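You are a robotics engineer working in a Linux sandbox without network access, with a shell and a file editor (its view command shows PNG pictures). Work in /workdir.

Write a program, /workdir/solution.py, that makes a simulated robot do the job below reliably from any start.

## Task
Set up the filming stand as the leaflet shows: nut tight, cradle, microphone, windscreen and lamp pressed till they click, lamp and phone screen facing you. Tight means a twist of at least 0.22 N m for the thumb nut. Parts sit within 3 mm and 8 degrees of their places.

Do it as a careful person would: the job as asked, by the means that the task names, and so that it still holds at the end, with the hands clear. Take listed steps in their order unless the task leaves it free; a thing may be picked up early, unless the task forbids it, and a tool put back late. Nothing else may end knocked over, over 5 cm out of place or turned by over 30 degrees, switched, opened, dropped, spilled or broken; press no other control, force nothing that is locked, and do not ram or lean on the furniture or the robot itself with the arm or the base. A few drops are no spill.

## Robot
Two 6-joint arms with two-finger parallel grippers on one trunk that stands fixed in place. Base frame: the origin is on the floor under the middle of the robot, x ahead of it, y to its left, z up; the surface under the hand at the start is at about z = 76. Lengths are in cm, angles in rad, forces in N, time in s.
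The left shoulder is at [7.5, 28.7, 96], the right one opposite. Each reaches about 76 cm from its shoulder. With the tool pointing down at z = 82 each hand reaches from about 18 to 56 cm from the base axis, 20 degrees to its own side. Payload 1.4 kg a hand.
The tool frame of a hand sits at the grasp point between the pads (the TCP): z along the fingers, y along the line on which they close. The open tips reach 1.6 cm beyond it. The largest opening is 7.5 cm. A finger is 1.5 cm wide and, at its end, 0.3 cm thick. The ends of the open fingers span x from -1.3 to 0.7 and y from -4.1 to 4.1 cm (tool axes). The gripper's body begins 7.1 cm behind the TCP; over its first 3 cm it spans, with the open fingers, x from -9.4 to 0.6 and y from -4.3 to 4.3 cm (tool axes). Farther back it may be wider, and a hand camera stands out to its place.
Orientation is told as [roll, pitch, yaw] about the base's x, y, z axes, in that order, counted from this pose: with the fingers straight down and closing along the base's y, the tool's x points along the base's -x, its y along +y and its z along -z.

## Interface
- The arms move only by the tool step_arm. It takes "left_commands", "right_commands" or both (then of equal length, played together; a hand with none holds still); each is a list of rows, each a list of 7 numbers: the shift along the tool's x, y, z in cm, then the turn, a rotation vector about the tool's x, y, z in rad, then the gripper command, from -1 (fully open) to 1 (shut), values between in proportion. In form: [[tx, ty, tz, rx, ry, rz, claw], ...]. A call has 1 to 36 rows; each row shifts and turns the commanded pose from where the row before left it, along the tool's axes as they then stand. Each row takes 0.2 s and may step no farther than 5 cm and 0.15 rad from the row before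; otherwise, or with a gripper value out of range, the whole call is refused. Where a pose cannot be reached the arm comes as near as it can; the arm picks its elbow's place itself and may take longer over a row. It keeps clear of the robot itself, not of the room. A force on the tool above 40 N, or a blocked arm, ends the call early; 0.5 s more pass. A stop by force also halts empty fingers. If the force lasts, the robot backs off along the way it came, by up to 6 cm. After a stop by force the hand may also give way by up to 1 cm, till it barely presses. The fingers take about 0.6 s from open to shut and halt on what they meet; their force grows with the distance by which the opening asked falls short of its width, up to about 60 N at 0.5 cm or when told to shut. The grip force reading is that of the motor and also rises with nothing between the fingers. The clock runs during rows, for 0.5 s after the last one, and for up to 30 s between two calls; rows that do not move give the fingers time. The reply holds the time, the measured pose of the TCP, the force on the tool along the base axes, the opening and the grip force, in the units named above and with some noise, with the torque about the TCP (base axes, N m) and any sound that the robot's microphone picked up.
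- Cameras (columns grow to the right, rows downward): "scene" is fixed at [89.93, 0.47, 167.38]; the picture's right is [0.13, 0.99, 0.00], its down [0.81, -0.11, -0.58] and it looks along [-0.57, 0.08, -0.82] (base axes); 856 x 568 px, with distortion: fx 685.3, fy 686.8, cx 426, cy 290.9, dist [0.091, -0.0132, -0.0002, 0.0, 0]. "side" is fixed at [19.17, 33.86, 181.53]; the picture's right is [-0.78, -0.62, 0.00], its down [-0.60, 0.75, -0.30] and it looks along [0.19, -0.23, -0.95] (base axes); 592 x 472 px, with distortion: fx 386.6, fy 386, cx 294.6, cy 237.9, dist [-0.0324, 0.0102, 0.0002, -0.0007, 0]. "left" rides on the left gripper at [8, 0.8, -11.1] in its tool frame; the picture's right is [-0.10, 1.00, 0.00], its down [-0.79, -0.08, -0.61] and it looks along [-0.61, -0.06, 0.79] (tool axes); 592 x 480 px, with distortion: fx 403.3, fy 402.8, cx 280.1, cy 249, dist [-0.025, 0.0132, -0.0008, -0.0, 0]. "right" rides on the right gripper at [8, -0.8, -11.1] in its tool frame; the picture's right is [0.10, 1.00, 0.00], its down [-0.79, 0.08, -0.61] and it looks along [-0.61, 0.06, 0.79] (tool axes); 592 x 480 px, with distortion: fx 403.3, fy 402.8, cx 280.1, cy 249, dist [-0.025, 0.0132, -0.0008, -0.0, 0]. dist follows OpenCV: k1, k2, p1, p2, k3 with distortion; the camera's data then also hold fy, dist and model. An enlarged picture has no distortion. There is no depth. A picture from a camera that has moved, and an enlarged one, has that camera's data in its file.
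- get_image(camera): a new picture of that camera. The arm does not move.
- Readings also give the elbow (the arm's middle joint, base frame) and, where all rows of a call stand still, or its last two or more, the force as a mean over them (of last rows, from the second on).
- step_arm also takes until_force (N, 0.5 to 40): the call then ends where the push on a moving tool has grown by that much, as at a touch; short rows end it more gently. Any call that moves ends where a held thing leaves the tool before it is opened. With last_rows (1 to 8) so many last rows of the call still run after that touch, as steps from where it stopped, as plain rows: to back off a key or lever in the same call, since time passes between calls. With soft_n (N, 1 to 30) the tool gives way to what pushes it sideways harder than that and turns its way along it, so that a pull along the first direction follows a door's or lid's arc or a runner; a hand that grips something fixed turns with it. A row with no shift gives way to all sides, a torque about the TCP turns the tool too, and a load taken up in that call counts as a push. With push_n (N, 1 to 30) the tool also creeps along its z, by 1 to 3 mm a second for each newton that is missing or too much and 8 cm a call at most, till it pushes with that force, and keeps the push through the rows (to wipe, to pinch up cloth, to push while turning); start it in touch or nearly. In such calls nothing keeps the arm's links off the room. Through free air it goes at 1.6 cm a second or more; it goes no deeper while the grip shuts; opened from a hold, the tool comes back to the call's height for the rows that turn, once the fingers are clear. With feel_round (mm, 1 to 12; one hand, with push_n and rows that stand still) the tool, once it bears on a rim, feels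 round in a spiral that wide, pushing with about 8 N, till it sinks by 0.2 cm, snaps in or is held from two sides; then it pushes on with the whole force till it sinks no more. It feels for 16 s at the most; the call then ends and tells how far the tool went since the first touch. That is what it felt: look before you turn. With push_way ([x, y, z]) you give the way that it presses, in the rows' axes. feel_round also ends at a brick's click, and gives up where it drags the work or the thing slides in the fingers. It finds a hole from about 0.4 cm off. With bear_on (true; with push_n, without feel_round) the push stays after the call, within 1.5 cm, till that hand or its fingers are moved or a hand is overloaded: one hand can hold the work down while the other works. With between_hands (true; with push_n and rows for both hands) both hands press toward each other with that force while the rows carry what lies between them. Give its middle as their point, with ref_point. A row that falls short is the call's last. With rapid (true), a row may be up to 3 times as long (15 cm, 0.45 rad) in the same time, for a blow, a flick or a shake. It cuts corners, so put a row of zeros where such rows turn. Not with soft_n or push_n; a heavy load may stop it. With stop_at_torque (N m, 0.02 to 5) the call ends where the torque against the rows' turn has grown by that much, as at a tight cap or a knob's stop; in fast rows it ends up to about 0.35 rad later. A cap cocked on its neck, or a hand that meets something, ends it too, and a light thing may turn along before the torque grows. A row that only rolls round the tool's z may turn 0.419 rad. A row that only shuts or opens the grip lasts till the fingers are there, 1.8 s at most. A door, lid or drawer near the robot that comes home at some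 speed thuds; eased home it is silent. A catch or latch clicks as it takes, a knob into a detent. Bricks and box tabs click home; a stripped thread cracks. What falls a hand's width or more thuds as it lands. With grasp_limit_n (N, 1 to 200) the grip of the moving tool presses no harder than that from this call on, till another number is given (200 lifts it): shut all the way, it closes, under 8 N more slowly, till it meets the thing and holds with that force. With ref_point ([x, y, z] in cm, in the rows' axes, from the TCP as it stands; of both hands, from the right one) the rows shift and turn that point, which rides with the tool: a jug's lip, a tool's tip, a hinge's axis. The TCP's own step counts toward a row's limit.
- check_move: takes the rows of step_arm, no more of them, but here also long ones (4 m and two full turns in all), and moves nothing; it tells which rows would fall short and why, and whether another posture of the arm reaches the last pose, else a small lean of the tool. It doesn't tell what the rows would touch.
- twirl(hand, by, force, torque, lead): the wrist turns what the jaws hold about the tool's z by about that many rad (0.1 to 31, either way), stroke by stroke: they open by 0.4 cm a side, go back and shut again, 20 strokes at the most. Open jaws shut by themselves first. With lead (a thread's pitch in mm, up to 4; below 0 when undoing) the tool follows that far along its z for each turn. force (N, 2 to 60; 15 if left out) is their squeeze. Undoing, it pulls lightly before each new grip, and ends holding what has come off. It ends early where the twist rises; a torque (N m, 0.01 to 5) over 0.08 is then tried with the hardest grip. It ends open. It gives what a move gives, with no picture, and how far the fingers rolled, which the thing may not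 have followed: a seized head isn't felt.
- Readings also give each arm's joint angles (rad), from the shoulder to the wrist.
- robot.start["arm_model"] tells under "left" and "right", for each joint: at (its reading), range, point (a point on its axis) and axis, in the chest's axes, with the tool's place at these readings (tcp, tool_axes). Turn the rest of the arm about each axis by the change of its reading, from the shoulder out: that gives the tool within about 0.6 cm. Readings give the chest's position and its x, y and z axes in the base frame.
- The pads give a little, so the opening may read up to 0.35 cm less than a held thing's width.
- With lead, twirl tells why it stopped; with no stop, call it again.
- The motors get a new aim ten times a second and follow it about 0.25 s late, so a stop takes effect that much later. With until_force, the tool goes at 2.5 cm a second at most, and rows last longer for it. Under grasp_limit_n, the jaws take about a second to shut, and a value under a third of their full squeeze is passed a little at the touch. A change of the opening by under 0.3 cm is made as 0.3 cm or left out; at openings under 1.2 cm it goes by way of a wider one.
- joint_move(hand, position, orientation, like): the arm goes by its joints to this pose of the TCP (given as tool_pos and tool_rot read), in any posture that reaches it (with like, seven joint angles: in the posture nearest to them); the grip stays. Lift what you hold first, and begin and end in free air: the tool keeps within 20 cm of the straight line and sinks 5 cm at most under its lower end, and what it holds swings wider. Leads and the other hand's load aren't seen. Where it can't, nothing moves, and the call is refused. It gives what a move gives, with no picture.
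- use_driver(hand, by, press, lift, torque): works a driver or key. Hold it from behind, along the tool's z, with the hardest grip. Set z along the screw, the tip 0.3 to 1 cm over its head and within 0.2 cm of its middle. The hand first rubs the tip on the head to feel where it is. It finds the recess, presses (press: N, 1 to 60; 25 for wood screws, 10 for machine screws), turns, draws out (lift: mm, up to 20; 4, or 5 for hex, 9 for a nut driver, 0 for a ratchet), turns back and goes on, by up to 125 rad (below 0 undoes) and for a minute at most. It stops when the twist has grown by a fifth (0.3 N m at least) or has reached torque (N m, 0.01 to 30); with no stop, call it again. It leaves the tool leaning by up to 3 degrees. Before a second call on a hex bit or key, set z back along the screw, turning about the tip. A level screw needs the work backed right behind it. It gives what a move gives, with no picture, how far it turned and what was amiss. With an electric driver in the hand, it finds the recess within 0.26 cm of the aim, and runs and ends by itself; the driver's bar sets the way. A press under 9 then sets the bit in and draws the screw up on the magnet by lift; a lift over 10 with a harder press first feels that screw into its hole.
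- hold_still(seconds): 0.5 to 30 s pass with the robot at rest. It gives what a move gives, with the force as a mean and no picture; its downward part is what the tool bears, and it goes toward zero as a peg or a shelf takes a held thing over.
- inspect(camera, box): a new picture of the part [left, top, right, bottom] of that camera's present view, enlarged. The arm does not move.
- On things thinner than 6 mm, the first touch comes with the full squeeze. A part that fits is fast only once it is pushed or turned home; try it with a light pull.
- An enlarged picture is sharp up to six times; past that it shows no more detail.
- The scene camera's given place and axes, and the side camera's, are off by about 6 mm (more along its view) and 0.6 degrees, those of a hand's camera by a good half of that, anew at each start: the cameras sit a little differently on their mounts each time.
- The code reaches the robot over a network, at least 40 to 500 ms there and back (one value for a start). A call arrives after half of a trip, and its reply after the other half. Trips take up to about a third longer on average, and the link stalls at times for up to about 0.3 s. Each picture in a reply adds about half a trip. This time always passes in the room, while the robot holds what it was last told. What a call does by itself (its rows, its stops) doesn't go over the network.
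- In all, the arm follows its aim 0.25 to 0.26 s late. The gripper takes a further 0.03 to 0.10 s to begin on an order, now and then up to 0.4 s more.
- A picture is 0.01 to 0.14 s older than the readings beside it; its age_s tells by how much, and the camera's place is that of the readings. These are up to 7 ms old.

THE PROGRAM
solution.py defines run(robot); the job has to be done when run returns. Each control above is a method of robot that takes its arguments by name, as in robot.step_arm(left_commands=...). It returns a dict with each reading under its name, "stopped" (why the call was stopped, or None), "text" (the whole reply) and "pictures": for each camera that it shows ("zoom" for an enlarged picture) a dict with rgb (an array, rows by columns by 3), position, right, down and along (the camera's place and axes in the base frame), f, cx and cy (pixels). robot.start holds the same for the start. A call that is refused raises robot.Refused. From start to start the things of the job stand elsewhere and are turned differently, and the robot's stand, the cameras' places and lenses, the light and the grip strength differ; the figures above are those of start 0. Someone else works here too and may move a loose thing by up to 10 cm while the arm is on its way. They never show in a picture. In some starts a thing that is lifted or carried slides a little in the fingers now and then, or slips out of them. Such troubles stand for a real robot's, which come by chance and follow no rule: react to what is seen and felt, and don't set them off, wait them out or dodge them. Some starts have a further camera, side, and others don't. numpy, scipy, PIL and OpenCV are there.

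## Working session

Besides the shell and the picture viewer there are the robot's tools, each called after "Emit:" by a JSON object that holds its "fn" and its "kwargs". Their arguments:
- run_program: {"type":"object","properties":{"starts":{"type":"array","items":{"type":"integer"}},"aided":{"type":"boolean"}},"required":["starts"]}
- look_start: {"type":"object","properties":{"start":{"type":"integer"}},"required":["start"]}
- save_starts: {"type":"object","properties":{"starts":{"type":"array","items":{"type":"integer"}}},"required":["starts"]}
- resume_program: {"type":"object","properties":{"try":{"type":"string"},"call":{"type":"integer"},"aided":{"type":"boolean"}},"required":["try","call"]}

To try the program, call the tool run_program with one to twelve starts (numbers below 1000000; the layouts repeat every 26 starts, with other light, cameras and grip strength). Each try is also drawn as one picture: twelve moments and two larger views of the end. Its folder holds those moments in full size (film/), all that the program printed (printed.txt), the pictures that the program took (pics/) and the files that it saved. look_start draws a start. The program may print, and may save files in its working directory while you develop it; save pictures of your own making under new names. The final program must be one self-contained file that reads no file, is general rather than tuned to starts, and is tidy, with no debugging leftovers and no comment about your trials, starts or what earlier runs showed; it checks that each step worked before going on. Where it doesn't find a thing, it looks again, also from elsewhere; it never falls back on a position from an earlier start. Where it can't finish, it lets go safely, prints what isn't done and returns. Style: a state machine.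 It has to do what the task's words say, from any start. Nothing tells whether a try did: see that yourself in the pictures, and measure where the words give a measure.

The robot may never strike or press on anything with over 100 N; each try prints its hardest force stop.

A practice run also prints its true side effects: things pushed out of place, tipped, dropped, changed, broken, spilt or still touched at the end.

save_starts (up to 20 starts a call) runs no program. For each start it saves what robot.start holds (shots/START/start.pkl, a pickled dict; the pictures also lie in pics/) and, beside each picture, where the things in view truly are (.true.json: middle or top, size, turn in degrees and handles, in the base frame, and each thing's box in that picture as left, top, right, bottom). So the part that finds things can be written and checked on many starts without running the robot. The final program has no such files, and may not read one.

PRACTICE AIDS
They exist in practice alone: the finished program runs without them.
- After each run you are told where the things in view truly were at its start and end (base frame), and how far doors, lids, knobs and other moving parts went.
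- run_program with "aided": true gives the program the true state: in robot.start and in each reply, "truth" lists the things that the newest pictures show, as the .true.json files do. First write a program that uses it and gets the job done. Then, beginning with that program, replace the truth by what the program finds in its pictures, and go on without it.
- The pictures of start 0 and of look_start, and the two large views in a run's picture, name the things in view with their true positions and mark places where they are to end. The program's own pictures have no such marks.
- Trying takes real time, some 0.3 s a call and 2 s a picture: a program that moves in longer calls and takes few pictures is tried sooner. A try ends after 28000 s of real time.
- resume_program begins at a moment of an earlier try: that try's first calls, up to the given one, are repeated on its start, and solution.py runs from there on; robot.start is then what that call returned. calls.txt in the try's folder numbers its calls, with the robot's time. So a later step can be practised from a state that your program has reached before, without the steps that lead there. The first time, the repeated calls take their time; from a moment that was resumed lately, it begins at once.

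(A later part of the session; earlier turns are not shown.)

```bash
cd /workdir && cat src/grasp.py src/belief.py src/arm.py
```

```text
# ---------------------------------------------------------------- the leaflet's steps, and how each part can be held

Grasp = namedtuple('Grasp', 'T width cost depth slack', defaults=[3.5, 0.0])  # T is the tool's pose in the part's frame
Step = namedtuple('Step', 'part on seat turns entry snug sway squeeze fasten')
LYING = turn(Y, 90)
RESTS = dict(remote=pose(), nut=pose(), windscreen=pose(),
             cradle=pose([-1.58, 0, 0.795]) @ LYING, microphone=pose([-2.0, 0, 1.03]) @ LYING)
STEPS = [  # seat on the part that bears it; turns that look alike; heights at which it meets and binds; tilt allowed; grip
    Step('remote', 'foot', pose(RING), 1, 0.4, 0.0, 6, 20, None),
    Step('bar', 'foot', pose(POST + 6.07 * Z), 1, 5.33, 0.0, 18, 60, None),
    Step('nut', 'foot', pose(POST + 7.05 * Z), 24, 4.35, 1.05, 6, 20, 'tighten'),
    Step('cradle', 'bar', pose([0, -13.47, 1]), 2, 0.85, 0.58, 6, 45, 'press'),
    Step('microphone', 'bar', pose([0, 10.5, 1]), 24, 0.85, 0.5, 6, 45, 'press'),
    Step('windscreen', 'microphone', pose(4.02 * Z), 24, 2.25, 0.9, 7, 12, 'press'),
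    Step('phone', 'cradle', pose(0.42 * Z), 1, 2.74, 0.0, 6, 40, None),
    Step('lamp', 'foot', pose(POST + 9.25 * Z), 1, 2.15, 0.9, 6, 50, 'press')]
LEANS = (-30, -15, 0, 12, 24, 34, 44)


def pinch(point, heading, lean, roll=0.0, deep=1.0):
    """The tool's pose with a point between its pads, this deep from their tips."""
    return tool_pose(point, heading, lean, roll) @ pose([0.1 + 0.3 * max(deep - 0.6, 0), 0, deep - 1.66])


def low_pinch(point, heading, lean, deep=0.6, tilt=0.0, width=0.0):
    """A pinch above a point, with the lower fingertip down at its height; tilt leans the hand toward one finger."""
    T = pose(point) @ turn(Z, heading) @ turn(X, tilt) @ pinch((0, 0, 0), 0, lean, deep=deep)
    tips = np.vstack([(FINGER.reshape(-1, 3) + Y * (width / 2 + 0.6)) * [1, side, 1] for side in (1, -1)])
    rise = point[2] - apply(T, tips)[:, 2].min()
    return pose(-rise * T[:3, 2] / -T[2, 2] if tilt else rise * Z) @ T


def lean_cost(lean):
    return (max(lean - 20, 0) / 35) ** 2 + (min(lean, 0) / 35) ** 2


def remote_grasps():
    for heading, slant, lean in itertools.product((90, -90), (0, -15, 15), LEANS):
        yield Grasp(low_pinch([0, 0.45, 0.53], heading + slant, lean, 0.45), 3.31 + 0.015 * abs(slant), lean_cost(lean) + 0.4 * abs(slant))


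def round_grasps(width, floor):
    for heading, lean in itertools.product(range(0, 360, 15), LEANS):
        yield Grasp(low_pinch([0, 0, floor], heading, lean, 0.7), width, lean_cost(lean))


def bar_grasps():
    for y, heading, lean in itertools.product((-5, -2.5, 0, 2.5), (90, -90), LEANS):
        yield Grasp(pinch([0, y, 0.5], heading, lean), 3.0, lean_cost(lean) + 0.1 * abs(y + 1))
    for y, heading, roll in itertools.product((-9, -6, -3.5, 3.5, 6), (-40, -20, 0, 20, 40), (90, -90)):
        yield Grasp(pinch([0, y, 0.5], heading, 90, roll, 1.2), 1.0, 0.5 + 0.1 * abs(y + 1))


def cradle_grasps():
    lying = inv(RESTS['cradle'])
    for y, heading, lean in itertools.product((-3.7, -3.35, -1.9, 1.9, 3.35, 3.7), (90, -90), LEANS):
        yield Grasp(lying @ low_pinch([0, y, 0.25], heading, lean), 3.16, lean_cost(lean) + 0.03 * y * y + 2 * (abs(y) > 3.5))
    for y, heading, lean, tilt in itertools.product((-2.2, 2.2), (90, -90), (0, 24), (-16, 16)):
        yield Grasp(lying @ low_pinch([0, y, 0.2], heading, lean, tilt=tilt, width=3.5), 3.5, 6.0)
    for y, heading, lean in itertools.product((-2.6, 0, 2.6), (90, -90), range(-90, 91, 15)):
        yield Grasp(pinch([0, y, 1.9], heading, lean), 1.59, 0.4 * abs(y))


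def microphone_grasps():
    lying = inv(RESTS['microphone'])
    for x, heading, lean in itertools.product((-0.6, 0.6, 1.4), (0, 180), (-40, *LEANS)):
        yield Grasp(lying @ low_pinch([x, 0, 0.22], heading, lean, 0.8), 2.06, 0.5 * lean_cost(lean) + 0.3 * abs(x))
    for x, heading, lean, tilt in itertools.product((-0.6, 1.0), (0, 180), (-20, 0, 24), (-18, 18)):
        yield Grasp(lying @ pose(1.03 * Z) @ turn(X, tilt) @ pose(-1.03 * Z) @ low_pinch([x, 0, 0.66], heading, lean, 0.5), 2.06, 3.0)
    for heading, lean in itertools.product((-25, 25, 155, 205), (-20, 0, 24, 40)):
        yield Grasp(lying @ low_pinch([0.3, 0, 0.22], heading, lean, 0.8), 2.9, 6.0)


def phone_grasps():
    points = [(y, z) for y in (-1.6, 1.6) for z in (3.0, 7.3, 10.3)] + [(0, 12.4)]
    for (y, z), heading, lean in itertools.product(points, (90, -90), range(-150, 181, 20)):
        yield Grasp(pinch([0, y, z], heading, lean, deep=1.5), 0.8, 0.1 * math.hypot(y, z - 7.3))
    for z, heading, lean in itertools.product((7.3, 10.0, 12.5), (0, 180), range(-30, 91, 20)):
        yield Grasp(pinch([0, 0, z], heading, lean), 7.2, 2.0 + 0.1 * abs(z - 7.3))


def lamp_grasps():
    for hour in (0, 1, 2, 3, 4, 5, 7, 8, 9, 10, 11):
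        dial, cost = pose(11.35 * Z) @ turn(X, 30 * hour), 1.2 * abs(math.sin(hour * math.pi / 6))
        for heading, lean in itertools.product((90, -90), range(-60, 61, 15)):
            yield Grasp(dial @ pinch([0, 0, 6.8], heading, lean, deep=1.2), 2.02, cost + 0.3)
        for heading, roll in itertools.product((-30, -20, -10, 0, 10, 20, 30), (90, -90)):
            yield Grasp(dial @ pinch([0, 0, 6.75], heading, 90, roll, 0.6) @ pose(0.5 * X), 2.5, cost + 0.5)


GRASPS = dict(remote=remote_grasps, bar=bar_grasps, nut=lambda: round_grasps(3.46, 0.3), cradle=cradle_grasps,
              microphone=microphone_grasps, windscreen=lambda: round_grasps(3.4, 0.6), phone=phone_grasps, lamp=lamp_grasps)


# ---------------------------------------------------------------- what is known of all poses

class Belief:
    """A tree of frames, with the joint covariance of six error terms for each."""

    def __init__(self):
        self.frames, self.covariance = [], np.zeros((0, 0))

    def add(self, frame):
        self.frames.append(frame)
        self.covariance = np.pad(self.covariance, (0, 6))
        return slice(len(self.covariance) - 6, len(self.covariance))

    def values(self):
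        return [frame.value for frame in self.frames]

    def set(self, values, step=None):
        """Takes up earlier values, changed by a step in the error terms."""
        for frame, value in zip(self.frames, values):
            frame.value = value
            if step is not None and step[frame.slot].any():
                frame.nudge(step[frame.slot])
        self.refresh()

    def refresh(self):
        for frame in sorted(self.frames, key=lambda f: len(f.line())):
            frame.T = frame.local() if frame.parent is None else frame.parent.T @ frame.local()

    def spread(self, frame, other, point):
        """How uncertain a point of one frame is against another frame, along x, y and z."""
        J = np.c_[np.eye(3), -skew(point)] @ (frame.jacobian() - other.jacobian())
        return np.sqrt(np.maximum(np.diag(J @ self.covariance @ J.T), 0))


class Frame:
    """A pose that rides on another; with a shape it is a thing. Its error is a twist in its parent's axes."""

    def __init__(self, belief, name, parent=None, value=np.eye(4), shape=None, blur=-0.04):
        self.belief, self.name, self.parent, self.value, self.shape, self.blur = belief, name, parent, value, shape, blur
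        self.slot = belief.add(self)
        self.T = self.basis() @ self.local()

    @property
    def position(self):
        return self.T[:3, 3]

    def basis(self):
        return np.eye(4) if self.parent is None else self.parent.T

    def line(self):
        """This frame and all that it rides on."""
        return [self] + (self.parent.line() if self.parent else [])

    def local(self):
        return self.value

    def nudge(self, step):
        self.value = screw(step) @ self.value

    def twists(self):
        return adjoint(self.basis())

    def jacobian(self):
        """Its twist in the base frame for each of the belief's error terms."""
        J = np.zeros((6, len(self.belief.covariance)))
        for frame in self.line():
            J[:, frame.slot] = frame.twists()
        return J

    def loosen(self, shift, degrees, about=None):
        """Adds doubt, along and about the axes of a pose (by default the base's axes at its own place)."""
        spreads = np.r_[np.broadcast_to(shift, 3), np.radians(np.broadcast_to(degrees, 3))]
        A = adjoint(inv(self.basis()) @ (pose(self.position) if about is None else about)) * spreads
        self.belief.covariance[self.slot, self.slot] += A @ A.T
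        return self

    def fade(self, keep):
        """Keeps only this share of its error's ties to the rest."""
        self.belief.covariance[self.slot] *= keep
        self.belief.covariance[:, self.slot] *= keep

    def put(self, parent, T):
        """Sets it at a pose in the base frame, riding on a parent and free of doubt."""
        self.parent = parent
        self.value = inv(self.basis()) @ T
        self.fade(0)
        self.belief.refresh()
        return self


class Flange(Frame):
    """Where the joints put the tool; its value is what each joint is off from its reading."""

    def __init__(self, belief, parent, chain, doubt):
        self.chain, self.reading = chain, chain.zero
        super().__init__(belief, 'flange', parent, np.zeros(6))
        belief.covariance[self.slot, self.slot] = np.diag(np.radians(doubt) ** 2)

    def local(self):
        return self.chain.forward(self.reading + self.value)

    def nudge(self, step):
        self.value = self.value + step

    def twists(self):
        return adjoint(self.basis()) @ self.chain.twists(self.reading + self.value)


# ---------------------------------------------------------------- moving the arms

class Setback(Exception):
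    """A step went wrong in a way that another try may mend."""


class Arm:
    """One arm. Its joints are springs with friction, so each aim is led by the lag that its joint will show."""
    STIFFNESS = np.array([8000, 8000, 8000, 1000, 1000, 1000])  # N cm / rad

    def __init__(self, robot, belief, side):
        start = robot.start
        self.robot, self.belief, self.side, self.sign = robot, belief, side, 1 if side == 'left' else -1
        self.chain = Chain(start['arm_model'][side], np.array(start['chest position']))
        self.aim = self.read_pose(start)
        mount = inv(self.aim) @ camera_pose(start['pictures'][side])
        self.base = Frame(belief, 'base').loosen(0.1, 0.05, pose(self.chain.points[0]))
        self.flange = Flange(belief, self.base, self.chain, [0.7, 0.7, 0.7, 1.8, 1.8, 2.5])
        self.hand = Frame(belief, 'palm', self.flange, shape=palm_shape(mount), blur=0.3)
        self.camera = Frame(belief, side, self.hand, mount).loosen(0.25, 0.2)
        self.fingers = [Frame(belief, 'finger', self.hand, shape=finger_shape(s), blur=0.03) for s in (1, -1)]
        self.links = [Frame(belief, 'link', self.base, shape=shape, blur=0.5) for shape in link_shapes(self.chain)]
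        self.bodies = [self.hand, *self.fingers, *self.links]
        self.lens = Lens(start['pictures'][side], self.camera)
        self.lag = np.radians([[0, 0.28], [0.12, 0.58], [-0.35, 0.55], [0.15, 0.45], [0.05, 0.33], [0, 0.38]])  # sag, friction
        self.lag_doubt = np.tile(np.diag(np.radians([0.3, 0.15]) ** 2), (6, 1, 1))
        self.claw, self.load, self.clicked = -1.0, np.zeros(6), False
        self.read(start)

    @property
    def q(self):
        return self.flange.reading

    def read_pose(self, reply):
        return pose(reply[self.side + '_tool_pos'], Rotation.from_euler('xyz', reply[self.side + '_tool_rot']).as_matrix() @ TOOL_DOWN)

    def read(self, reply):
        """Takes in a reply's readings; the farther the arm went, the less its last sighting counts."""
        q = self.chain.inverse(self.read_pose(reply))
        moved = length(q - self.q)
        self.flange.reading, self.width = q, reply[self.side + '_grip_width']
        self.force, self.torque = np.array(reply[self.side + '_wrist_force']), np.array(reply[self.side + '_ft_torque'])
        keep = math.exp(-moved / 0.6 - 0.03 * (moved > 0.001))
        self.hand.value = between(np.eye(4), self.hand.value, keep)
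        self.hand.fade(keep)
        self.hand.loosen(0.1 * math.sqrt(1 - keep ** 2), 0.3 * math.sqrt(1 - keep ** 2))
        self.lag_doubt += np.diag([0.004, 0.001]) ** 2 * moved + np.diag([0.0003, 0.0001]) ** 2
        for finger, s in zip(self.fingers, (1, -1)):
            finger.value = pose(Y * s * self.width / 2)
        for link, T in zip(self.links, self.chain.links(q + self.flange.value)[1:]):
            link.value = T
        self.belief.refresh()

    def joints_for(self, T):
        """The readings at which the hand truly has this pose."""
        return self.chain.inverse(inv(self.base.T) @ T @ inv(self.hand.value)) - self.flange.value

    def pose_at(self, q):
        return self.base.T @ self.chain.forward(q + self.flange.value) @ self.hand.value

    def placed(self, q, width):
        """Palm, fingers and links for a stack of readings: each a shape, its poses and the margin that it needs."""
        hand, links = self.pose_at(q), self.base.T @ self.chain.links(q + self.flange.value)
        fingers = [(f.shape, hand @ pose(np.multiply.outer(s * width / 2, Y)), 0.0) for f, s in zip(self.fingers, (1, -1))]
        return [(self.hand.shape, hand, 0.5), *fingers, *[(link.shape, links[:, k + 1], 0.8) for k, link in enumerate(self.links)]]

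    def obstacles(self, q, width):
        return [(shape, poses[0], margin + 0.5) for shape, poses, margin in self.placed(q[None], width)]

    @staticmethod
    def sweep(change):
        """About how far the hand's parts move for a change of the joints."""
        return length(change * [50, 50, 45, 25, 22, 13])

    def send(self, aims, **options):
        """Plays these commanded poses."""
        for first in range(0, len(aims), 36):
            chunk = aims[first:first + 36]
            steps = inv(np.array([self.aim, *chunk[:-1]])) @ chunk
            rows = np.c_[steps[:, :3, 3], rotvec(steps[:, :3, :3]), np.full(len(steps), self.claw)]
            reply = self.robot.step_arm(**{self.side + '_commands': rows.tolist()}, **options)
            self.read(reply)
            self.aim = chunk[-1]
            self.clicked |= any(sound in str(reply.get('heard')) for sound in ('snap', 'click'))
            if reply['stopped'] or 'out of reach' in reply['text']:
                self.anchor(reply)
                raise Setback(reply['stopped'] or f'the {self.side} hand fell short')

    def anchor(self, reply):
        """After a call that was cut short, makes the place where the arm stands its commanded pose."""
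        self.aim, self.load = self.read_pose(reply), np.zeros(6)
        if not reply['stopped']:
            with contextlib.suppress(self.robot.Refused):
                self.read(self.robot.joint_move(hand=self.side, position=reply[self.side + '_tool_pos'],
                                                orientation=reply[self.side + '_tool_rot'], like=reply[self.side + '_joint angles']))

    def follow(self, path, load=None):
        """Follows a path of readings; load is how far the joints are to be wound up against a contact."""
        sag, friction = self.lag.T
        before, anchor, last = self.q, self.q, self.chain.inverse(self.aim)
        lead, commands = np.clip(last - self.q - sag - self.load, -friction - 0.004, friction + 0.004), []
        for target, wound in zip(path, np.broadcast_to(0 if load is None else load, np.shape(path))):
            way = np.sign(target - anchor) * (np.abs(target - anchor) > 0.0006)
            least = np.where(np.abs(target - before) < 0.006, np.maximum(friction, way * lead), friction)
            lead, anchor = np.where(way, way * least, lead), np.where(way, target, anchor)
            command = target + sag + lead + wound
            command = np.clip(command, self.chain.limits[:, 0] + 0.01, self.chain.limits[:, 1] - 0.01)
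            A, B = self.chain.forward(np.array([last, command]))
            pieces = 1 + int(max(length(A[:3, 3] - B[:3, 3]) / 4.5, angle_between(A, B) / 7.8))
            commands.extend(np.linspace(last, command, pieces + 1)[1:])
            last = command
        unloaded, self.load = load is None and not self.load.any(), wound
        self.send(self.chain.forward(np.array(commands + [last])))
        if unloaded:
            for j in np.flatnonzero((np.abs(anchor - before) > 0.008) & (lead * (anchor - before) > 0)):
                row = np.array([1, np.sign(lead[j])])
                gain = self.lag_doubt[j] @ row / (row @ self.lag_doubt[j] @ row + 0.002 ** 2)
                self.lag[j] += gain * np.clip(last[j] - self.q[j] - row @ self.lag[j], -0.02, 0.02)
                self.lag_doubt[j] -= np.outer(gain, row @ self.lag_doubt[j])
            self.lag[:, 1] = np.clip(self.lag[:, 1], 0.002, 0.025)

    def travel(self, vias):
        """Goes through these joint angles, easing in and out at each."""
        path = [self.q]
        for via in vias:
            rows = 3 + int(max(self.sweep(via - path[-1]) / 3.2, np.abs(via - path[-1]).max() / 0.085))
            path.extend(path[-1] + np.outer(1 - np.cos(np.linspace(0, math.pi, rows + 1)[1:]), via - path[-1]) / 2)
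        self.follow(np.array(path[1:]))

    def winding(self, force, point, torque=(0, 0, 0)):
        """How far the joints have to be wound up to put this force on a point, and this torque (N cm)."""
        return self.flange.twists().T @ np.r_[force, np.cross(point, force) + torque] / self.STIFFNESS

    def line(self, T, pace=1.0):
        """The readings on a straight way of the hand, with at most this many cm to a row."""
        rows = 1 + int(max(length(T[:3, 3] - self.hand.position), angle_between(T, self.hand.T) / 4) / pace)
        return self.joints_for(between(self.hand.T, T, np.arange(1, rows + 1) / rows))

    def settle(self, T, point=None, within=(0.08, 0.08, 0.2), degrees=1.2, tries=4):
        """Nudges the hand to a pose, till a point that rides with it (by default the TCP) is this near its place.

        A joint never stops just where it should, so each nudge uses only those joints that are worth that scatter."""
        local = np.zeros(3) if point is None else apply(inv(self.hand.T), point)
        scale = 1 / np.r_[np.broadcast_to(within, 3), np.radians([degrees] * 3)]
        for left in range(tries, -1, -1):
            here = apply(self.hand.T, local)
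            error = scale * np.r_[apply(T, local) - here, rotvec(T[:3, :3] @ self.hand.T[:3, :3].T)]
            if length(error) < 1 or not left:
                return length(error) < 1
            if length(error / scale * [1, 1, 1, 10, 10, 10]) > 0.6:
                self.follow(self.line(T, 0.7))
                continue
            effects = scale[:, None] * (adjoint(pose(-here)) @ self.flange.twists())
            choices = []
            for joints in itertools.product((0, 1), repeat=6):
                A = effects * joints
                step = np.linalg.solve(A.T @ A + 2000 * np.eye(6), A.T @ error)
                choices.append((length(error - A @ step) ** 2 + 2000 * step @ step + (A * A).sum() * 0.002 ** 2, step))
            self.follow([self.q + min(choices[1:], key=lambda choice: choice[0])[1]])

    def grip(self, width, force=None):
        self.claw = float(np.clip(1 - 2 * width / OPEN, -1, 1))
        self.send(np.array([self.aim] * (3 if force else 2)), **({'grasp_limit_n': force} if force else {}))
```

```bash
cd /workdir && cat src/vision.py src/world.py
```

```text
# ---------------------------------------------------------------- seeing

EDGE_NOISE, SLACKS = 1.2, (24, 14, 8, 4, 2)  # pixels
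MODEL_FLAWS = np.array([0.025] * 3 + [0.004] * 3)  # cm and rad


def camera_pose(picture):
    u, _, vt = np.linalg.svd(np.c_[picture['right'], picture['down'], picture['along']])
    return pose(picture['position'], u @ vt)


class Lens:
    """The geometry of a picture from a camera frame."""

    def __init__(self, picture, camera):
        self.camera, self.f, self.size = camera, float(picture['f']), np.array(np.shape(picture['rgb'])[1::-1])
        self.centre = np.array([picture['cx'], picture['cy']], float) - 0.5

    def project(self, points):
        p = apply(inv(self.camera.T), points)
        return self.centre + self.f * p[..., :2] / np.maximum(p[..., 2:], 0.5), p[..., 2]

    def shows(self, points, others=(), border=4):
        """Which points lie in the picture with none of the other things before them."""
        uv, depth = self.project(points)
        shown = (depth > 3) & (uv > border).all(-1) & (uv < self.size - 1 - border).all(-1)
        for other in others:
            seen, back = np.flatnonzero(shown), inv(other.T)
            shown[seen] = ~other.shape.hides(apply(back, self.camera.position), apply(back, points[seen]), other.blur)
        return shown


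class View(Lens):
    """One picture, without distortion."""

    def __init__(self, picture, camera):
        super().__init__(picture, camera)
        rgb = np.asarray(picture['rgb'], np.uint8)
        if 'dist' in picture:
            lens = lambda fy: np.array([[self.f, 0, self.centre[0]], [0, fy, self.centre[1]], [0, 0, 1]])
            maps = cv2.initUndistortRectifyMap(lens(picture.get('fy', self.f)), np.array(picture['dist'], float), None,
                                               lens(self.f), tuple(map(int, self.size)), cv2.CV_32FC1)
            rgb = cv2.remap(rgb, *maps, cv2.INTER_CUBIC, borderMode=cv2.BORDER_REPLICATE)
        self.rgb = cv2.GaussianBlur(rgb.astype(np.float32), (0, 0), 0.7)
        self.maps = {}

    def colours(self, uv):
        flat = np.asarray(uv, np.float32).reshape(-1, uv.shape[-2], 2)
        return cv2.remap(self.rgb, flat, None, cv2.INTER_LINEAR, borderMode=cv2.BORDER_REPLICATE).reshape(*uv.shape[:-1], 3)

    def slopes(self):
        """The gradients of brightness and of redness, each with how much it counts."""
        log, slopes = np.log(cv2.GaussianBlur(self.rgb, (0, 0), 0.7) + 14), []
        for channel, faint in ((log.mean(2), 0.035), ((log[..., 0] - log[..., 1]) * 1.5, 0.05)):
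            size, angle = cv2.cartToPolar(*(cv2.Sobel(channel, cv2.CV_32F, *d) / 8 for d in ((1, 0), (0, 1))))
            slopes.append((np.uint8(angle * 40.7), np.uint8(255 * size ** 2 / (size ** 2 + faint ** 2))))
        return slopes

    def response(self, kind, direction):
        """For each slack, how well the pixels show an edge of this kind (0 any, 1 brighter, 2 redder) and direction."""
        if (kind, direction) not in self.maps:
            cosine = np.cos((np.arange(256) + 0.5) / 40.7 - direction * math.pi / 8)
            aligned = np.uint8(255 * (np.maximum(cosine, 0) if kind else cosine) ** 6)
            sharp = np.maximum.reduce([cv2.multiply(cv2.LUT(angle, aligned), size, scale=1 / 255)
                                       for angle, size in (self.slopes[kind - 1:kind] if kind else self.slopes)])
            self.maps[kind, direction] = maps = {}
            for slack in SLACKS:
                wide = cv2.dilate(sharp, np.ones((slack + 1, slack + 1), np.uint8))
                maps[slack] = cv2.GaussianBlur(cv2.resize(wide, None, fx=2 / slack, fy=2 / slack, interpolation=cv2.INTER_AREA), (0, 0), 1)
        return self.maps[kind, direction]


class Outline:
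    """The points of a thing's edges that a view should show."""

    def __init__(self, view, body, others=(), spacing=7.0, border=4):
        self.view, self.body, shape = view, body, body.shape
        eye = apply(inv(body.T), view.camera.position)
        facing = np.einsum('nkc,nc->nk', shape.normals, unit(eye - shape.ends.mean(1)))
        front = facing > 0
        contour = front[:, 0] != front[:, 1]
        keep = np.flatnonzero(contour | (shape.drawn & (facing.min(1) > 0.1)))
        ends = apply(inv(view.camera.T) @ body.T, shape.ends[keep])
        depth = np.maximum(ends[..., 2].mean(1), 8)
        spans = view.f * length(np.cross(ends[:, 1] - ends[:, 0], unit(ends.mean(1)))) / depth + 1e-9
        total = np.r_[0, np.cumsum(spans)]
        marks = np.arange(spacing / 2, total[-1], spacing)
        k = np.searchsorted(total, marks) - 1
        a, b = shape.ends[keep[k], 0], shape.ends[keep[k], 1]
        points = a + (b - a) * ((marks - total[k]) / spans[k])[:, None]
        seen = np.flatnonzero(view.shows(apply(body.T, points), [o for o in others if o is not body], border))
        seen = seen[~shape.hides(eye, points[seen])]
        edge = keep[k[seen]]
        self.points, self.tangents = points[seen], unit(b - a)[seen]
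        contrast = (TONES[shape.tones[edge]] * (front[edge] * [1, -1])[..., None]).sum(1)
        self.kind = np.where(contrast[:, 1] != 0, 2, np.where(contrast[:, 0] != 0, 1, 0))
        self.sign = np.where(np.where(self.kind == 2, contrast[:, 1], contrast[:, 0]) < 0, -1.0, 1.0)
        self.weight = np.where(contour[edge] | (self.kind > 0), 1.0, 0.4)

    def __len__(self):
        return len(self.points)

    def place(self):
        """Pixels, edge normals (toward the brighter or redder side) and pixel motion for a twist of the thing."""
        world = apply(self.body.T, self.points)
        self.uv, depth = self.view.project(world)
        axes = self.view.camera.T[:3, :3].T
        slope = (self.uv - self.view.centre)[..., None] * axes[2]
        motion = (self.view.f * axes[:2] - slope) / np.maximum(depth, 0.5)[:, None, None]
        self.motion = np.concatenate([motion, -motion @ skew(world)], 2)
        along = unit(np.einsum('nij,nj->ni', motion, self.tangents @ self.body.T[:3, :3].T))
        self.normal = np.c_[along[:, 1], -along[:, 0]] * self.sign[:, None]
        return self

    def candidates(self, reach):
        """The strongest edges across each point: their pixels and strengths."""
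        across = np.arange(-reach - 2, reach + 3.0)
        along = np.array([-2.0, 0, 2])[:, None, None, None] * np.c_[-self.normal[:, 1], self.normal[:, 0]][:, None]
        colour = self.view.colours(self.uv[:, None] + across[:, None] * self.normal[:, None] + along).mean(0)
        step, level = colour[:, 2:] - colour[:, :-2], (colour[:, 2:] + colour[:, :-2]) / 2
        size, change = length(step), step / (level + 14)
        agrees = np.where(self.kind[:, None] == 2, change[..., 0] - change[..., 1], change.sum(2)) > 0
        contrast = length(change)[:, 1:-1]
        before, here, after = size[:, :-2], size[:, 1:-1], size[:, 2:]
        strength = contrast ** 2 / (contrast ** 2 + 0.11 ** 2) * ((here >= before) & (here > after) & (here > 3.5))
        strength *= np.where(agrees[:, 1:-1] | (self.kind[:, None] == 0), 1.0, np.where(self.kind == 1, 0.4, 0.1)[:, None])
        offset = across[2:-2] + 0.5 * (before - after) / np.minimum(before - 2 * here + after, -1e-6) * (strength > 0)
        best = np.argsort(-strength, 1)[:, :4]
        self.strengths = np.take_along_axis(strength, best, 1)
        self.found = self.uv[:, None] + np.take_along_axis(offset, best, 1)[..., None] * self.normal[:, None]
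        return self

    def misfit(self, tolerance):
        """Distance to the likeliest edge (pixels), and how far it is to be trusted."""
        gaps = ((self.found - self.uv[:, None]) * self.normal[:, None]).sum(2)
        trust = self.strengths / (1 + (gaps / tolerance) ** 2) ** 2
        rows, best = np.arange(len(gaps)), trust.argmax(1)
        return gaps[rows, best], trust[rows, best]


class Fit:
    """Changes the belief, within its doubts, till the things' edges lie on those in the views."""

    def __init__(self, belief, views, bodies, others=()):
        self.belief, self.home, self.others = belief, belief.values(), others
        self.pairs = [(v, b) for v in views for b in bodies if len(Outline(v, b, others, 9.0, -15)) > 2]
        doubts, ways = np.linalg.eigh(belief.covariance)
        root = ways * np.sqrt(np.maximum(doubts, 0))
        twists = [(b.jacobian() - v.camera.jacobian()) @ root for v, b in self.pairs]
        _, sizes, ways = np.linalg.svd(np.vstack([np.zeros((1, len(root))), *twists]), full_matrices=False)
        ways = ways[:max(1, (sizes > 1e-6).sum())].T
        self.root, self.twists = root @ ways, {pair: t @ ways for pair, t in zip(self.pairs, twists)}
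        self.state = np.zeros(ways.shape[1])
        self.quality, self.shares, self.evidence = 0.0, {}, {}

    def set(self, state):
        self.state = state
        self.belief.set(self.home, self.root @ state)

    def outlines(self, spacing, border=4):
        made = (Outline(view, body, self.others, spacing, border) for view, body in self.pairs)
        return [o.place() for o in made if len(o) > 1]

    def guesses(self, count):
        """Likely states from a random search that narrows step by step."""
        rng, parts, outlines = np.random.default_rng(0), [], self.outlines(7.0, -15)
        for o in outlines:
            pick = np.flatnonzero(rng.random(len(o)) < max(320 / sum(map(len, outlines)), 25 / len(o)))
            direction = np.round(np.arctan2(o.normal[:, 1], o.normal[:, 0]) * 8 / math.pi).astype(int)
            group = o.kind * 16 + direction % np.where(o.kind, 16, 8)
            parts.append((o.view, o.uv[pick], o.motion[pick] @ self.twists[o.view, o.body], group[pick], o.weight[pick]))
        if not parts:
            return []
        rows = np.vstack([part[2].reshape(-1, len(self.state)) for part in parts])
        spread, ways = np.linalg.eigh(rows.T @ rows / len(rows))
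        spread = np.sqrt(np.maximum(spread, 1e-9))
        if spread.max() < 1.5:
            return []
        spread, ways = spread[spread > 0.8], ways[:, spread > 0.8]
        states = np.vstack([0 * spread, 1.2 * rng.standard_normal((2500, len(spread)))])
        for slack in [s for s in SLACKS if s < max(0.7 * spread.max(), 5)]:
            scores = np.zeros(len(states))
            for view, uv, jacobian, groups, weight in parts:
                moved = (uv[..., None] + jacobian @ ways @ states.T + 0.5) / (slack // 2)
                for g in np.unique(groups):
                    image, k = view.response(g // 16, g % 16)[slack], groups == g
                    u, v = moved[k, 0].astype(int), moved[k, 1].astype(int)
                    inside = (u >= 0) & (v >= 0) & (u < image.shape[1]) & (v < image.shape[0])
                    scores += weight[k] @ np.where(inside, image[v * inside, u * inside], 50) / 255
            scores = scores / sum(part[4].sum() for part in parts) - 0.006 * (states ** 2).sum(1)
            order = np.argsort(-scores)[:400]
            pixels, free, kept = states[order] * spread, np.ones(len(order), bool), []
            while free.any() and len(kept) < 24:
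                kept.append(np.argmax(free))
                free &= length(pixels - pixels[kept[-1]]) > max(0.5 * slack, 2.5)
            best = states[order[kept]]
            jitter = rng.standard_normal((60, *best.shape)) * np.minimum(0.4 * slack / spread, 0.6)
            states = np.vstack([best, *(best + jitter * rng.uniform(0.3, 1.2, (60, 1, 1)))])
        return list(best[:count] @ ways.T)

    def refine(self, tolerances, spacing):
        """Robust least squares from the present state; gives the share of the edges that is borne out."""
        self.quality, self.shares = 0.0, {}
        for tolerance in tolerances:
            outlines = [o.candidates(int(2 * tolerance + 2)) for o in self.outlines(spacing)]
            for _ in range(3):
                information, pull, self.evidence = np.eye(len(self.state)), -self.state, {}
                for o in outlines:
                    (gaps, trust), twists = o.misfit(tolerance), self.twists[o.view, o.body]
                    rows = np.einsum('ni,nij->nj', o.normal, o.motion)
                    weighted = rows.T * trust * o.weight * spacing / 7 / (EDGE_NOISE * tolerance) ** 2
                    self.evidence[o] = weighted @ rows
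                    information, pull = information + twists.T @ self.evidence[o] @ twists, pull + twists.T @ weighted @ gaps
                self.set(self.state + np.linalg.solve(information, pull))
                outlines = [o.place() for o in outlines]
        for o in outlines:
            self.shares[o.body] = self.shares.get(o.body, 0) + np.array([o.misfit(1.8)[1] @ o.weight, o.weight.sum()])
        got, of = sum(self.shares.values(), np.zeros(2))
        self.quality = got / (of + 4)
        return self.quality

    def solve(self, count=3):
        """Searches, refines the best guesses and keeps the one that the views bear out best."""
        results = []
        for guess in [self.state, *self.guesses(count)]:
            self.set(guess)
            results.append((self.refine((3.5, 2.0, 1.3), 12.0) - 0.003 * self.state @ self.state, self.state))
        self.set(max(results, key=lambda r: r[0])[1])
        self.refine((1.6, 1.0), 6.0)
        return self

    def share(self, body):
        got, of = self.shares.get(body, (0, 0))
        return got / (of + 4)

    def support(self, body):
        """How many more of a thing's edge points are borne out than would be by chance."""
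        got, of = self.shares.get(body, (0, 0))
        return got - 0.3 * of

    def keep(self):
        """Lessens the belief's doubts by what the views told; no view of a thing is trusted beyond its model."""
        information = np.eye(len(self.state))
        for o, evidence in self.evidence.items():
            flaws, twists = adjoint(pose(apply(o.body.T, o.points.mean(0)))) * MODEL_FLAWS, self.twists[o.view, o.body]
            information += twists.T @ np.linalg.solve(np.eye(6) + evidence @ flaws @ flaws.T, evidence) @ twists
        self.belief.covariance -= self.root @ (np.eye(len(self.state)) - np.linalg.inv(information)) @ self.root.T

    def drop(self):
        self.belief.set(self.home)


# ---------------------------------------------------------------- the scene

TABLE, BOARD = 76.0, 0.9  # height of the top, and thickness of the board on it
SHAPES = dict(foot=foot_shape, remote=remote_shape, bar=bar_shape, nut=nut_shape, cradle=cradle_shape,
              microphone=microphone_shape, windscreen=windscreen_shape, phone=phone_shape, lamp=lamp_shape)
HOLDERS = dict(foot=pose([5, 0, 0]), bar=pose([-12, 1, 1]), phone=pose([7.5, -32, 0]) @ turn(Z, 90), lamp=pose([7, 30, 1.2]))
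LOOSE = dict(  # the turns that tell a resting part's poses apart, and points of it that show a tone
    windscreen=(1, [(RED, lathe([(1.1, 0.8), (1.1, 2.0), (0.7, 3.2)], 6).reshape(-1, 3))]),
    nut=(1, [(RED, at_height(circle(1.2, 12), 1.2))]),
    remote=(16, [(RED, at_height(circle(0.3, 4) + [0, 0.71], 1.2)), (LIGHT, at_height(inset(EGG, 0.4), 1.1))]),
    cradle=(24, [(DARK, np.mgrid[0:1, -3.4:3.5:1.7, 0.5:2.8:1.1].reshape(3, -1).T)]),
    microphone=(24, [(DARK, lathe([(0.5, z) for z in (0.4, 1.1, 1.8, 2.5, 3.7)], 4).reshape(-1, 3))]))
TWINS = dict(cradle=pose(3.16 * Z) @ turn(X, 180), microphone=pose(4.02 * Z) @ turn(X, 180), remote=turn(Z, 180))
Trial = namedtuple('Trial', 'merit fit values covariance')


def room_shape():
    """The table and the leaflet, in the board's frame."""
    leaflet = np.array([at_height(rectangle(depth, 46) + [x, 0], z) for x, depth, z in ((30, 19.5, -0.9), (33, 1.0, 28))])
    return Shape(4.0).solid(box((-17, 60), (-100, 100), (-5, -BOARD))).solid(leaflet)


class World:
    """The arms, the cameras and the things, as far as they have been seen."""

    def __init__(self, robot):
        self.robot, self.belief = robot, Belief()
        self.arms = {side: Arm(robot, self.belief, side) for side in HANDS}
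        self.lenses = {side: arm.lens for side, arm in self.arms.items()}
        self.fixed = [name for name in ('scene', 'side') if name in robot.start['pictures']]
        for name in self.fixed:
            picture = robot.start['pictures'][name]
            camera = Frame(self.belief, name, None, camera_pose(picture))
            self.lenses[name] = Lens(picture, camera.loosen([0.6, 0.6, 1.2], 0.6, camera.T))
        self.board = Frame(self.belief, 'board', None, pose([45, 5, TABLE + BOARD]), board_shape())
        self.room = Frame(self.belief, 'room', self.board, shape=room_shape())
        self.things = {name: Frame(self.belief, name, self.board, HOLDERS.get(name, pose()), make())
                       for name, make in SHAPES.items()}
        self.trunk, self.missing = trunk_shape(), {self.things[name] for name in LOOSE}
        self.votes = dict.fromkeys(self.things.values(), 0.0)  # by how much each part's pose is ahead of its twin

    def known(self):
        return [self.board] + [thing for thing in self.things.values() if thing not in self.missing]

    def holder(self, thing):
        return next((arm for arm in self.arms.values() if thing.parent is arm.hand), None)

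    def other(self, arm):
        return self.arms[HANDS[arm.sign > 0]]

    def obstacles(self, without=()):
        things = [(thing.shape, thing.T, 0.0) for thing in self.known() + [self.room] if thing not in without]
        return things + [(self.trunk, pose(), 0.0)]

    def solids(self):
        return self.known() + [self.room] + [body for arm in self.arms.values() for body in arm.bodies]

    def take(self, name, point=None, radius=0.0):
        """A new view, enlarged round a point if one is given."""
        lens = self.lenses[name]
        if point is not None:
            middle, depth = lens.project(point)
            half = lens.size * max(1 / 12, radius * lens.f / max(depth, 1) / lens.size[1])
            if half[1] < 0.42 * lens.size[1]:
                middle = np.clip(middle, half, lens.size - half)
                reply = self.robot.inspect(camera=name, box=[int(v) for v in np.r_[middle - half, middle + half]])
                return View(reply['pictures']['zoom'], lens.camera)
        return View(self.robot.get_image(camera=name)['pictures'][name], lens.camera)

    def fit(self, views, bodies, count=3):
        return Fit(self.belief, views, bodies, self.solids()).solve(count)

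    def trials(self, frame, bodies, views, doubts, about=None, turned=np.eye(4)):
        """Fits things with ever wider doubts (cm, degrees) of a frame, till the views bear them out; changes nothing."""
        belief, home, covariance, tried = self.belief, self.belief.values(), self.belief.covariance, []
        for shift, degrees in doubts:
            belief.covariance, frame.value = covariance.copy(), frame.value @ turned
            belief.refresh()
            frame.loosen(shift, degrees, about)
            fit = self.fit(views, bodies)
            tried.append(Trial(fit.quality - 0.05 * len(tried), fit, belief.values(), belief.covariance))
            belief.set(home)
            if fit.quality > 0.62:
                break
        belief.covariance = covariance
        return max(tried, key=lambda trial: trial.merit)

    def adopt(self, trial):
        """Takes up a trial's result if the views bear it out."""
        if trial.fit.quality > 0.3:
            self.belief.covariance = trial.covariance
            self.belief.set(trial.values)
            trial.fit.keep()
        return trial.fit.quality

    def learn(self, view, bodies):
        """Ties a view to things that it shows; where they fit badly, the hand may be off or the foot pushed."""
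        arm, foot = self.arms.get(view.camera.name), self.things['foot']
        doubts = [(0, 0), (0.3, 1.0)] if arm and bodies is not arm.fingers else [(0, 0)]
        best = self.trials(arm.hand if arm else view.camera, bodies, [view], doubts)
        if best.fit.share(foot) < 0.45 and best.fit.shares.get(foot, (0, 0))[1] > 25:
            pushed = self.trials(foot, bodies, [view], [([0.8, 0.8, 0], [0, 0, 5])])
            best = pushed if pushed.merit > max(best.merit + 0.08, 0.45) else best
        return self.adopt(best)

    def look(self, cameras, point=None, radius=0.0, without=None):
        """New views, each tied to the things that it shows, but for one that may have moved."""
        views = []
        for name in cameras:
            own = name in self.arms and point is not None and length(self.arms[name].hand.position - point) < 18
            views.append(self.take(name, None if own else point, radius))
            if own:
                self.learn(views[-1], self.arms[name].fingers)
            self.learn(views[-1], [thing for thing in self.known() if without not in thing.line()])
        return views

    def watchers(self, thing, point, first):
        """The cameras that add the most to a first one's view of a thing round a point, the best first."""
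        cloud = apply(thing.T, thing.shape.cloud)
        cloud = cloud[np.argsort(length(cloud - point))[:max(20, (length(cloud - point) < 4).sum())]]
        others, merits = [body for body in self.solids() if body is not thing], {}
        for name, lens in self.lenses.items():
            shown, ray = lens.shows(cloud, others).mean(), point - lens.camera.position
            if name != first and shown > 0.2:
                across = length(np.cross(unit(ray), unit(point - self.lenses[first].camera.position)))
                merits[name] = shown * (0.3 + across) * min(lens.f / length(ray), 8)
        return sorted(merits, key=merits.get, reverse=True)

    def shown(self, thing, views):
        """The largest share of a thing that one of the views should show."""
        others = [body for body in self.solids() if body is not thing]
        return max(view.shows(apply(thing.T, thing.shape.cloud), others).mean() for view in views)

    def measure(self, thing, views, doubts, about=None):
        """Fits a thing anew; gives how well the views bear it out, and whether it turned out to lie end for end."""
        about = pose(apply(thing.T, thing.shape.middle)) if about is None else about
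        best, turned = self.trials(thing, [thing], views, doubts, about), False
        if thing.name in TWINS and self.votes[thing] < 150:
            twin = self.trials(thing, [thing], views, doubts, about, TWINS[thing.name])
            votes = self.votes[thing] + best.fit.support(thing) - twin.fit.support(thing)
            turned = votes < 0 and twin.fit.quality > 0.3
            best, self.votes[thing] = (twin, -votes) if turned else (best, max(votes, 0))
        return self.adopt(best), turned

    def find_board(self, views):
        """Searches the table within the arms' reach for the board with the things in its holders."""
        doubts, tried = self.belief.covariance.copy(), []
        for x, y in itertools.product((35, 45, 55), (-9, 0, 9, 18)):
            self.board.put(None, pose([x, y, TABLE + BOARD])).loosen([4, 4, 0.3], [0.1, 0.1, 2])
            fit = self.fit(views[:1], self.known(), 1)
            tried.append((fit.quality, self.board.T))
            fit.drop()
        self.belief.covariance = doubts
        self.board.put(None, max(tried, key=lambda t: t[0])[1]).loosen([1.5, 1.5, 0.3], [0.1, 0.1, 1])
        if self.learn(views[0], self.known()) < 0.3:
            return False
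        for view in views[1:]:
            self.learn(view, self.known())
        for name in HOLDERS:
            self.things[name].loosen([0.06, 0.06, 0.02], [0.3, 0.3, 0.4])
        return True

    def shader(self, view):
        """A function that tells how far points (in the board's frame) show a tone against the bare board."""
        cells = np.mgrid[-16:16.1:2, -42:42.1:2, 0:1].reshape(3, -1).T
        bare = view.shows(apply(self.board.T, cells), self.solids())
        if bare.sum() < 12:
            return None
        colours = np.log(view.colours(view.project(apply(self.board.T, cells[bare]))[0][None])[0] + 14)
        backdrop = np.median(colours[cKDTree(cells[bare]).query(cells, min(45, bare.sum()))[1]], 1).reshape(17, 43, 3)
        free, log = np.ones(view.size[::-1], np.uint8), np.log(view.rgb + 14)
        for body in self.solids():
            for corners in body.shape.corners[body is self.board or body is self.room:]:
                uv, depth = view.project(apply(body.T, corners))
                if depth.min() > 1:
                    cv2.fillConvexPoly(free, cv2.convexHull(np.clip(uv, -9000, 9000).astype(np.int32)), 0)

        def shade(points, tone):
            uv = view.project(apply(self.board.T, points))[0].round().astype(int)
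            inside = ((uv >= 0) & (uv < view.size)).all(-1)
            u, v = np.moveaxis(uv * inside[..., None], -1, 0)
            i, j = np.moveaxis(np.clip((points[..., :2] + [17, 43]) // 2, 0, [16, 42]).astype(int), -1, 0)
            r, g, b = np.moveaxis(log[v, u] - backdrop[i, j], -1, 0)
            level = {RED: (r - g - 0.15) / 0.25, DARK: (-g - 0.15) / 0.45 - np.maximum(r - g - 0.2, 0) / 0.2,
                     LIGHT: np.minimum((b - 0.04) / 0.14, (b - r + 0.04) / 0.06)}[tone]
            return np.where(inside & (free[v, u] > 0), np.clip(level, 0, 1), np.nan)
        return shade

    def spots(self, thing, views):
        """The likeliest poses of a loose part, by its tones in the views."""
        rest, (turns, marks) = RESTS[thing.name], LOOSE[thing.name]
        shaders = [shade for shade in map(self.shader, views) if shade]

        def mean(points, tone):
            found = np.array([shade(points, tone) for shade in shaders]).reshape(-1, *points.shape[:-1])
            return np.nansum(found, (0, -1)) / (np.isfinite(found).sum((0, -1)) + 0.4 * points.shape[-2])

        grid = pose(np.mgrid[-18:18.1:0.6, -44:44.1:0.6, 0:1].reshape(3, -1).T)
        taken = np.vstack([apply(inv(self.board.T) @ other.T, other.shape.cloud) for other in self.known()])
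        taken = cKDTree(taken[(taken[:, 2] > 0.3) & (taken[:, 2] < 3.5), :2])
        grid, tone = grid[taken.query(grid[:, :2, 3])[0] > 1.6], marks[0][0]
        blobs = mean(apply(grid, at_height(circle(0.4, 4), 1.1)), tone) - 0.6 * mean(apply(grid, at_height(circle(3.5, 8), 0.3)), tone)
        poses = (grid[np.argsort(-blobs)[:500], None] @ turn(Z, np.arange(turns) * 360 / turns) @ rest).reshape(-1, 4, 4)
        body = apply(rest, thing.shape.cloud)[:, :2]
        rim = body[np.argmax(body @ circle(1, 16).T, 0)] + circle(1.3, 16)
        scores = np.mean([mean(apply(poses, points), t) for t, points in marks], 0)
        scores -= 0.6 * mean(apply(poses @ inv(rest), at_height(rim, 0.3)), marks[-1][0])
        scores *= taken.query(apply(poses, marks[-1][1])[..., :2])[0].min(1) > 0.3
        middles, chosen = apply(poses, thing.shape.cloud.mean(0)), []
        while len(chosen) < 6 and scores.max() > (0.55 * chosen[0][0] if chosen else 0.15):
            best = scores.argmax()
            chosen.append((scores[best], self.board.T @ poses[best]))
            scores[(length(middles - middles[best]) < 2.5) & (angle_between(poses, poses[best]) < 100)] = 0
        return chosen

    def rest(self, thing, T, shift=0.5, degrees=8.0):
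        """Takes a thing to lie on the board about there."""
        self.missing.discard(thing)
        about = pose(apply(T, thing.shape.cloud.mean(0)))
        thing.put(self.board, T).loosen([shift, shift, 0.02], [0.3, 0.3, degrees], about)

    def search(self, thing, views, hints):
        """Looks for a part at the hinted poses and all over the board; gives how well it was found, and where."""
        self.missing.add(thing)
        results = [(0.0, thing.T)]
        for score, T in [(0.4, T) for T in hints] + (self.spots(thing, views) if thing.name in LOOSE else []):
            self.rest(thing, T)
            fit = self.fit(views, [thing], 1)
            results.append((fit.share(thing) * min(1.0, 0.4 + score), thing.T))
        self.missing.add(thing)
        return max(results, key=lambda result: result[0])

    def find(self, things, views, hints=()):
        """Finds these parts, the plainest first, so that none is taken for another."""
        self.missing.update(things)
        self.votes.update(dict.fromkeys(things, 0.0))
        found = {thing: self.search(thing, views, hints) for thing in things}
        for thing in sorted(things, key=lambda thing: -found[thing][0]):
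            score, T = found[thing]
            if any(length(T[:3, 3] - other.position) < 4 for other in things if other not in self.missing):
                score, T = self.search(thing, views, hints)
            if score > 0.25:
                self.rest(thing, T, 0.3, 4.0)
        return found
```

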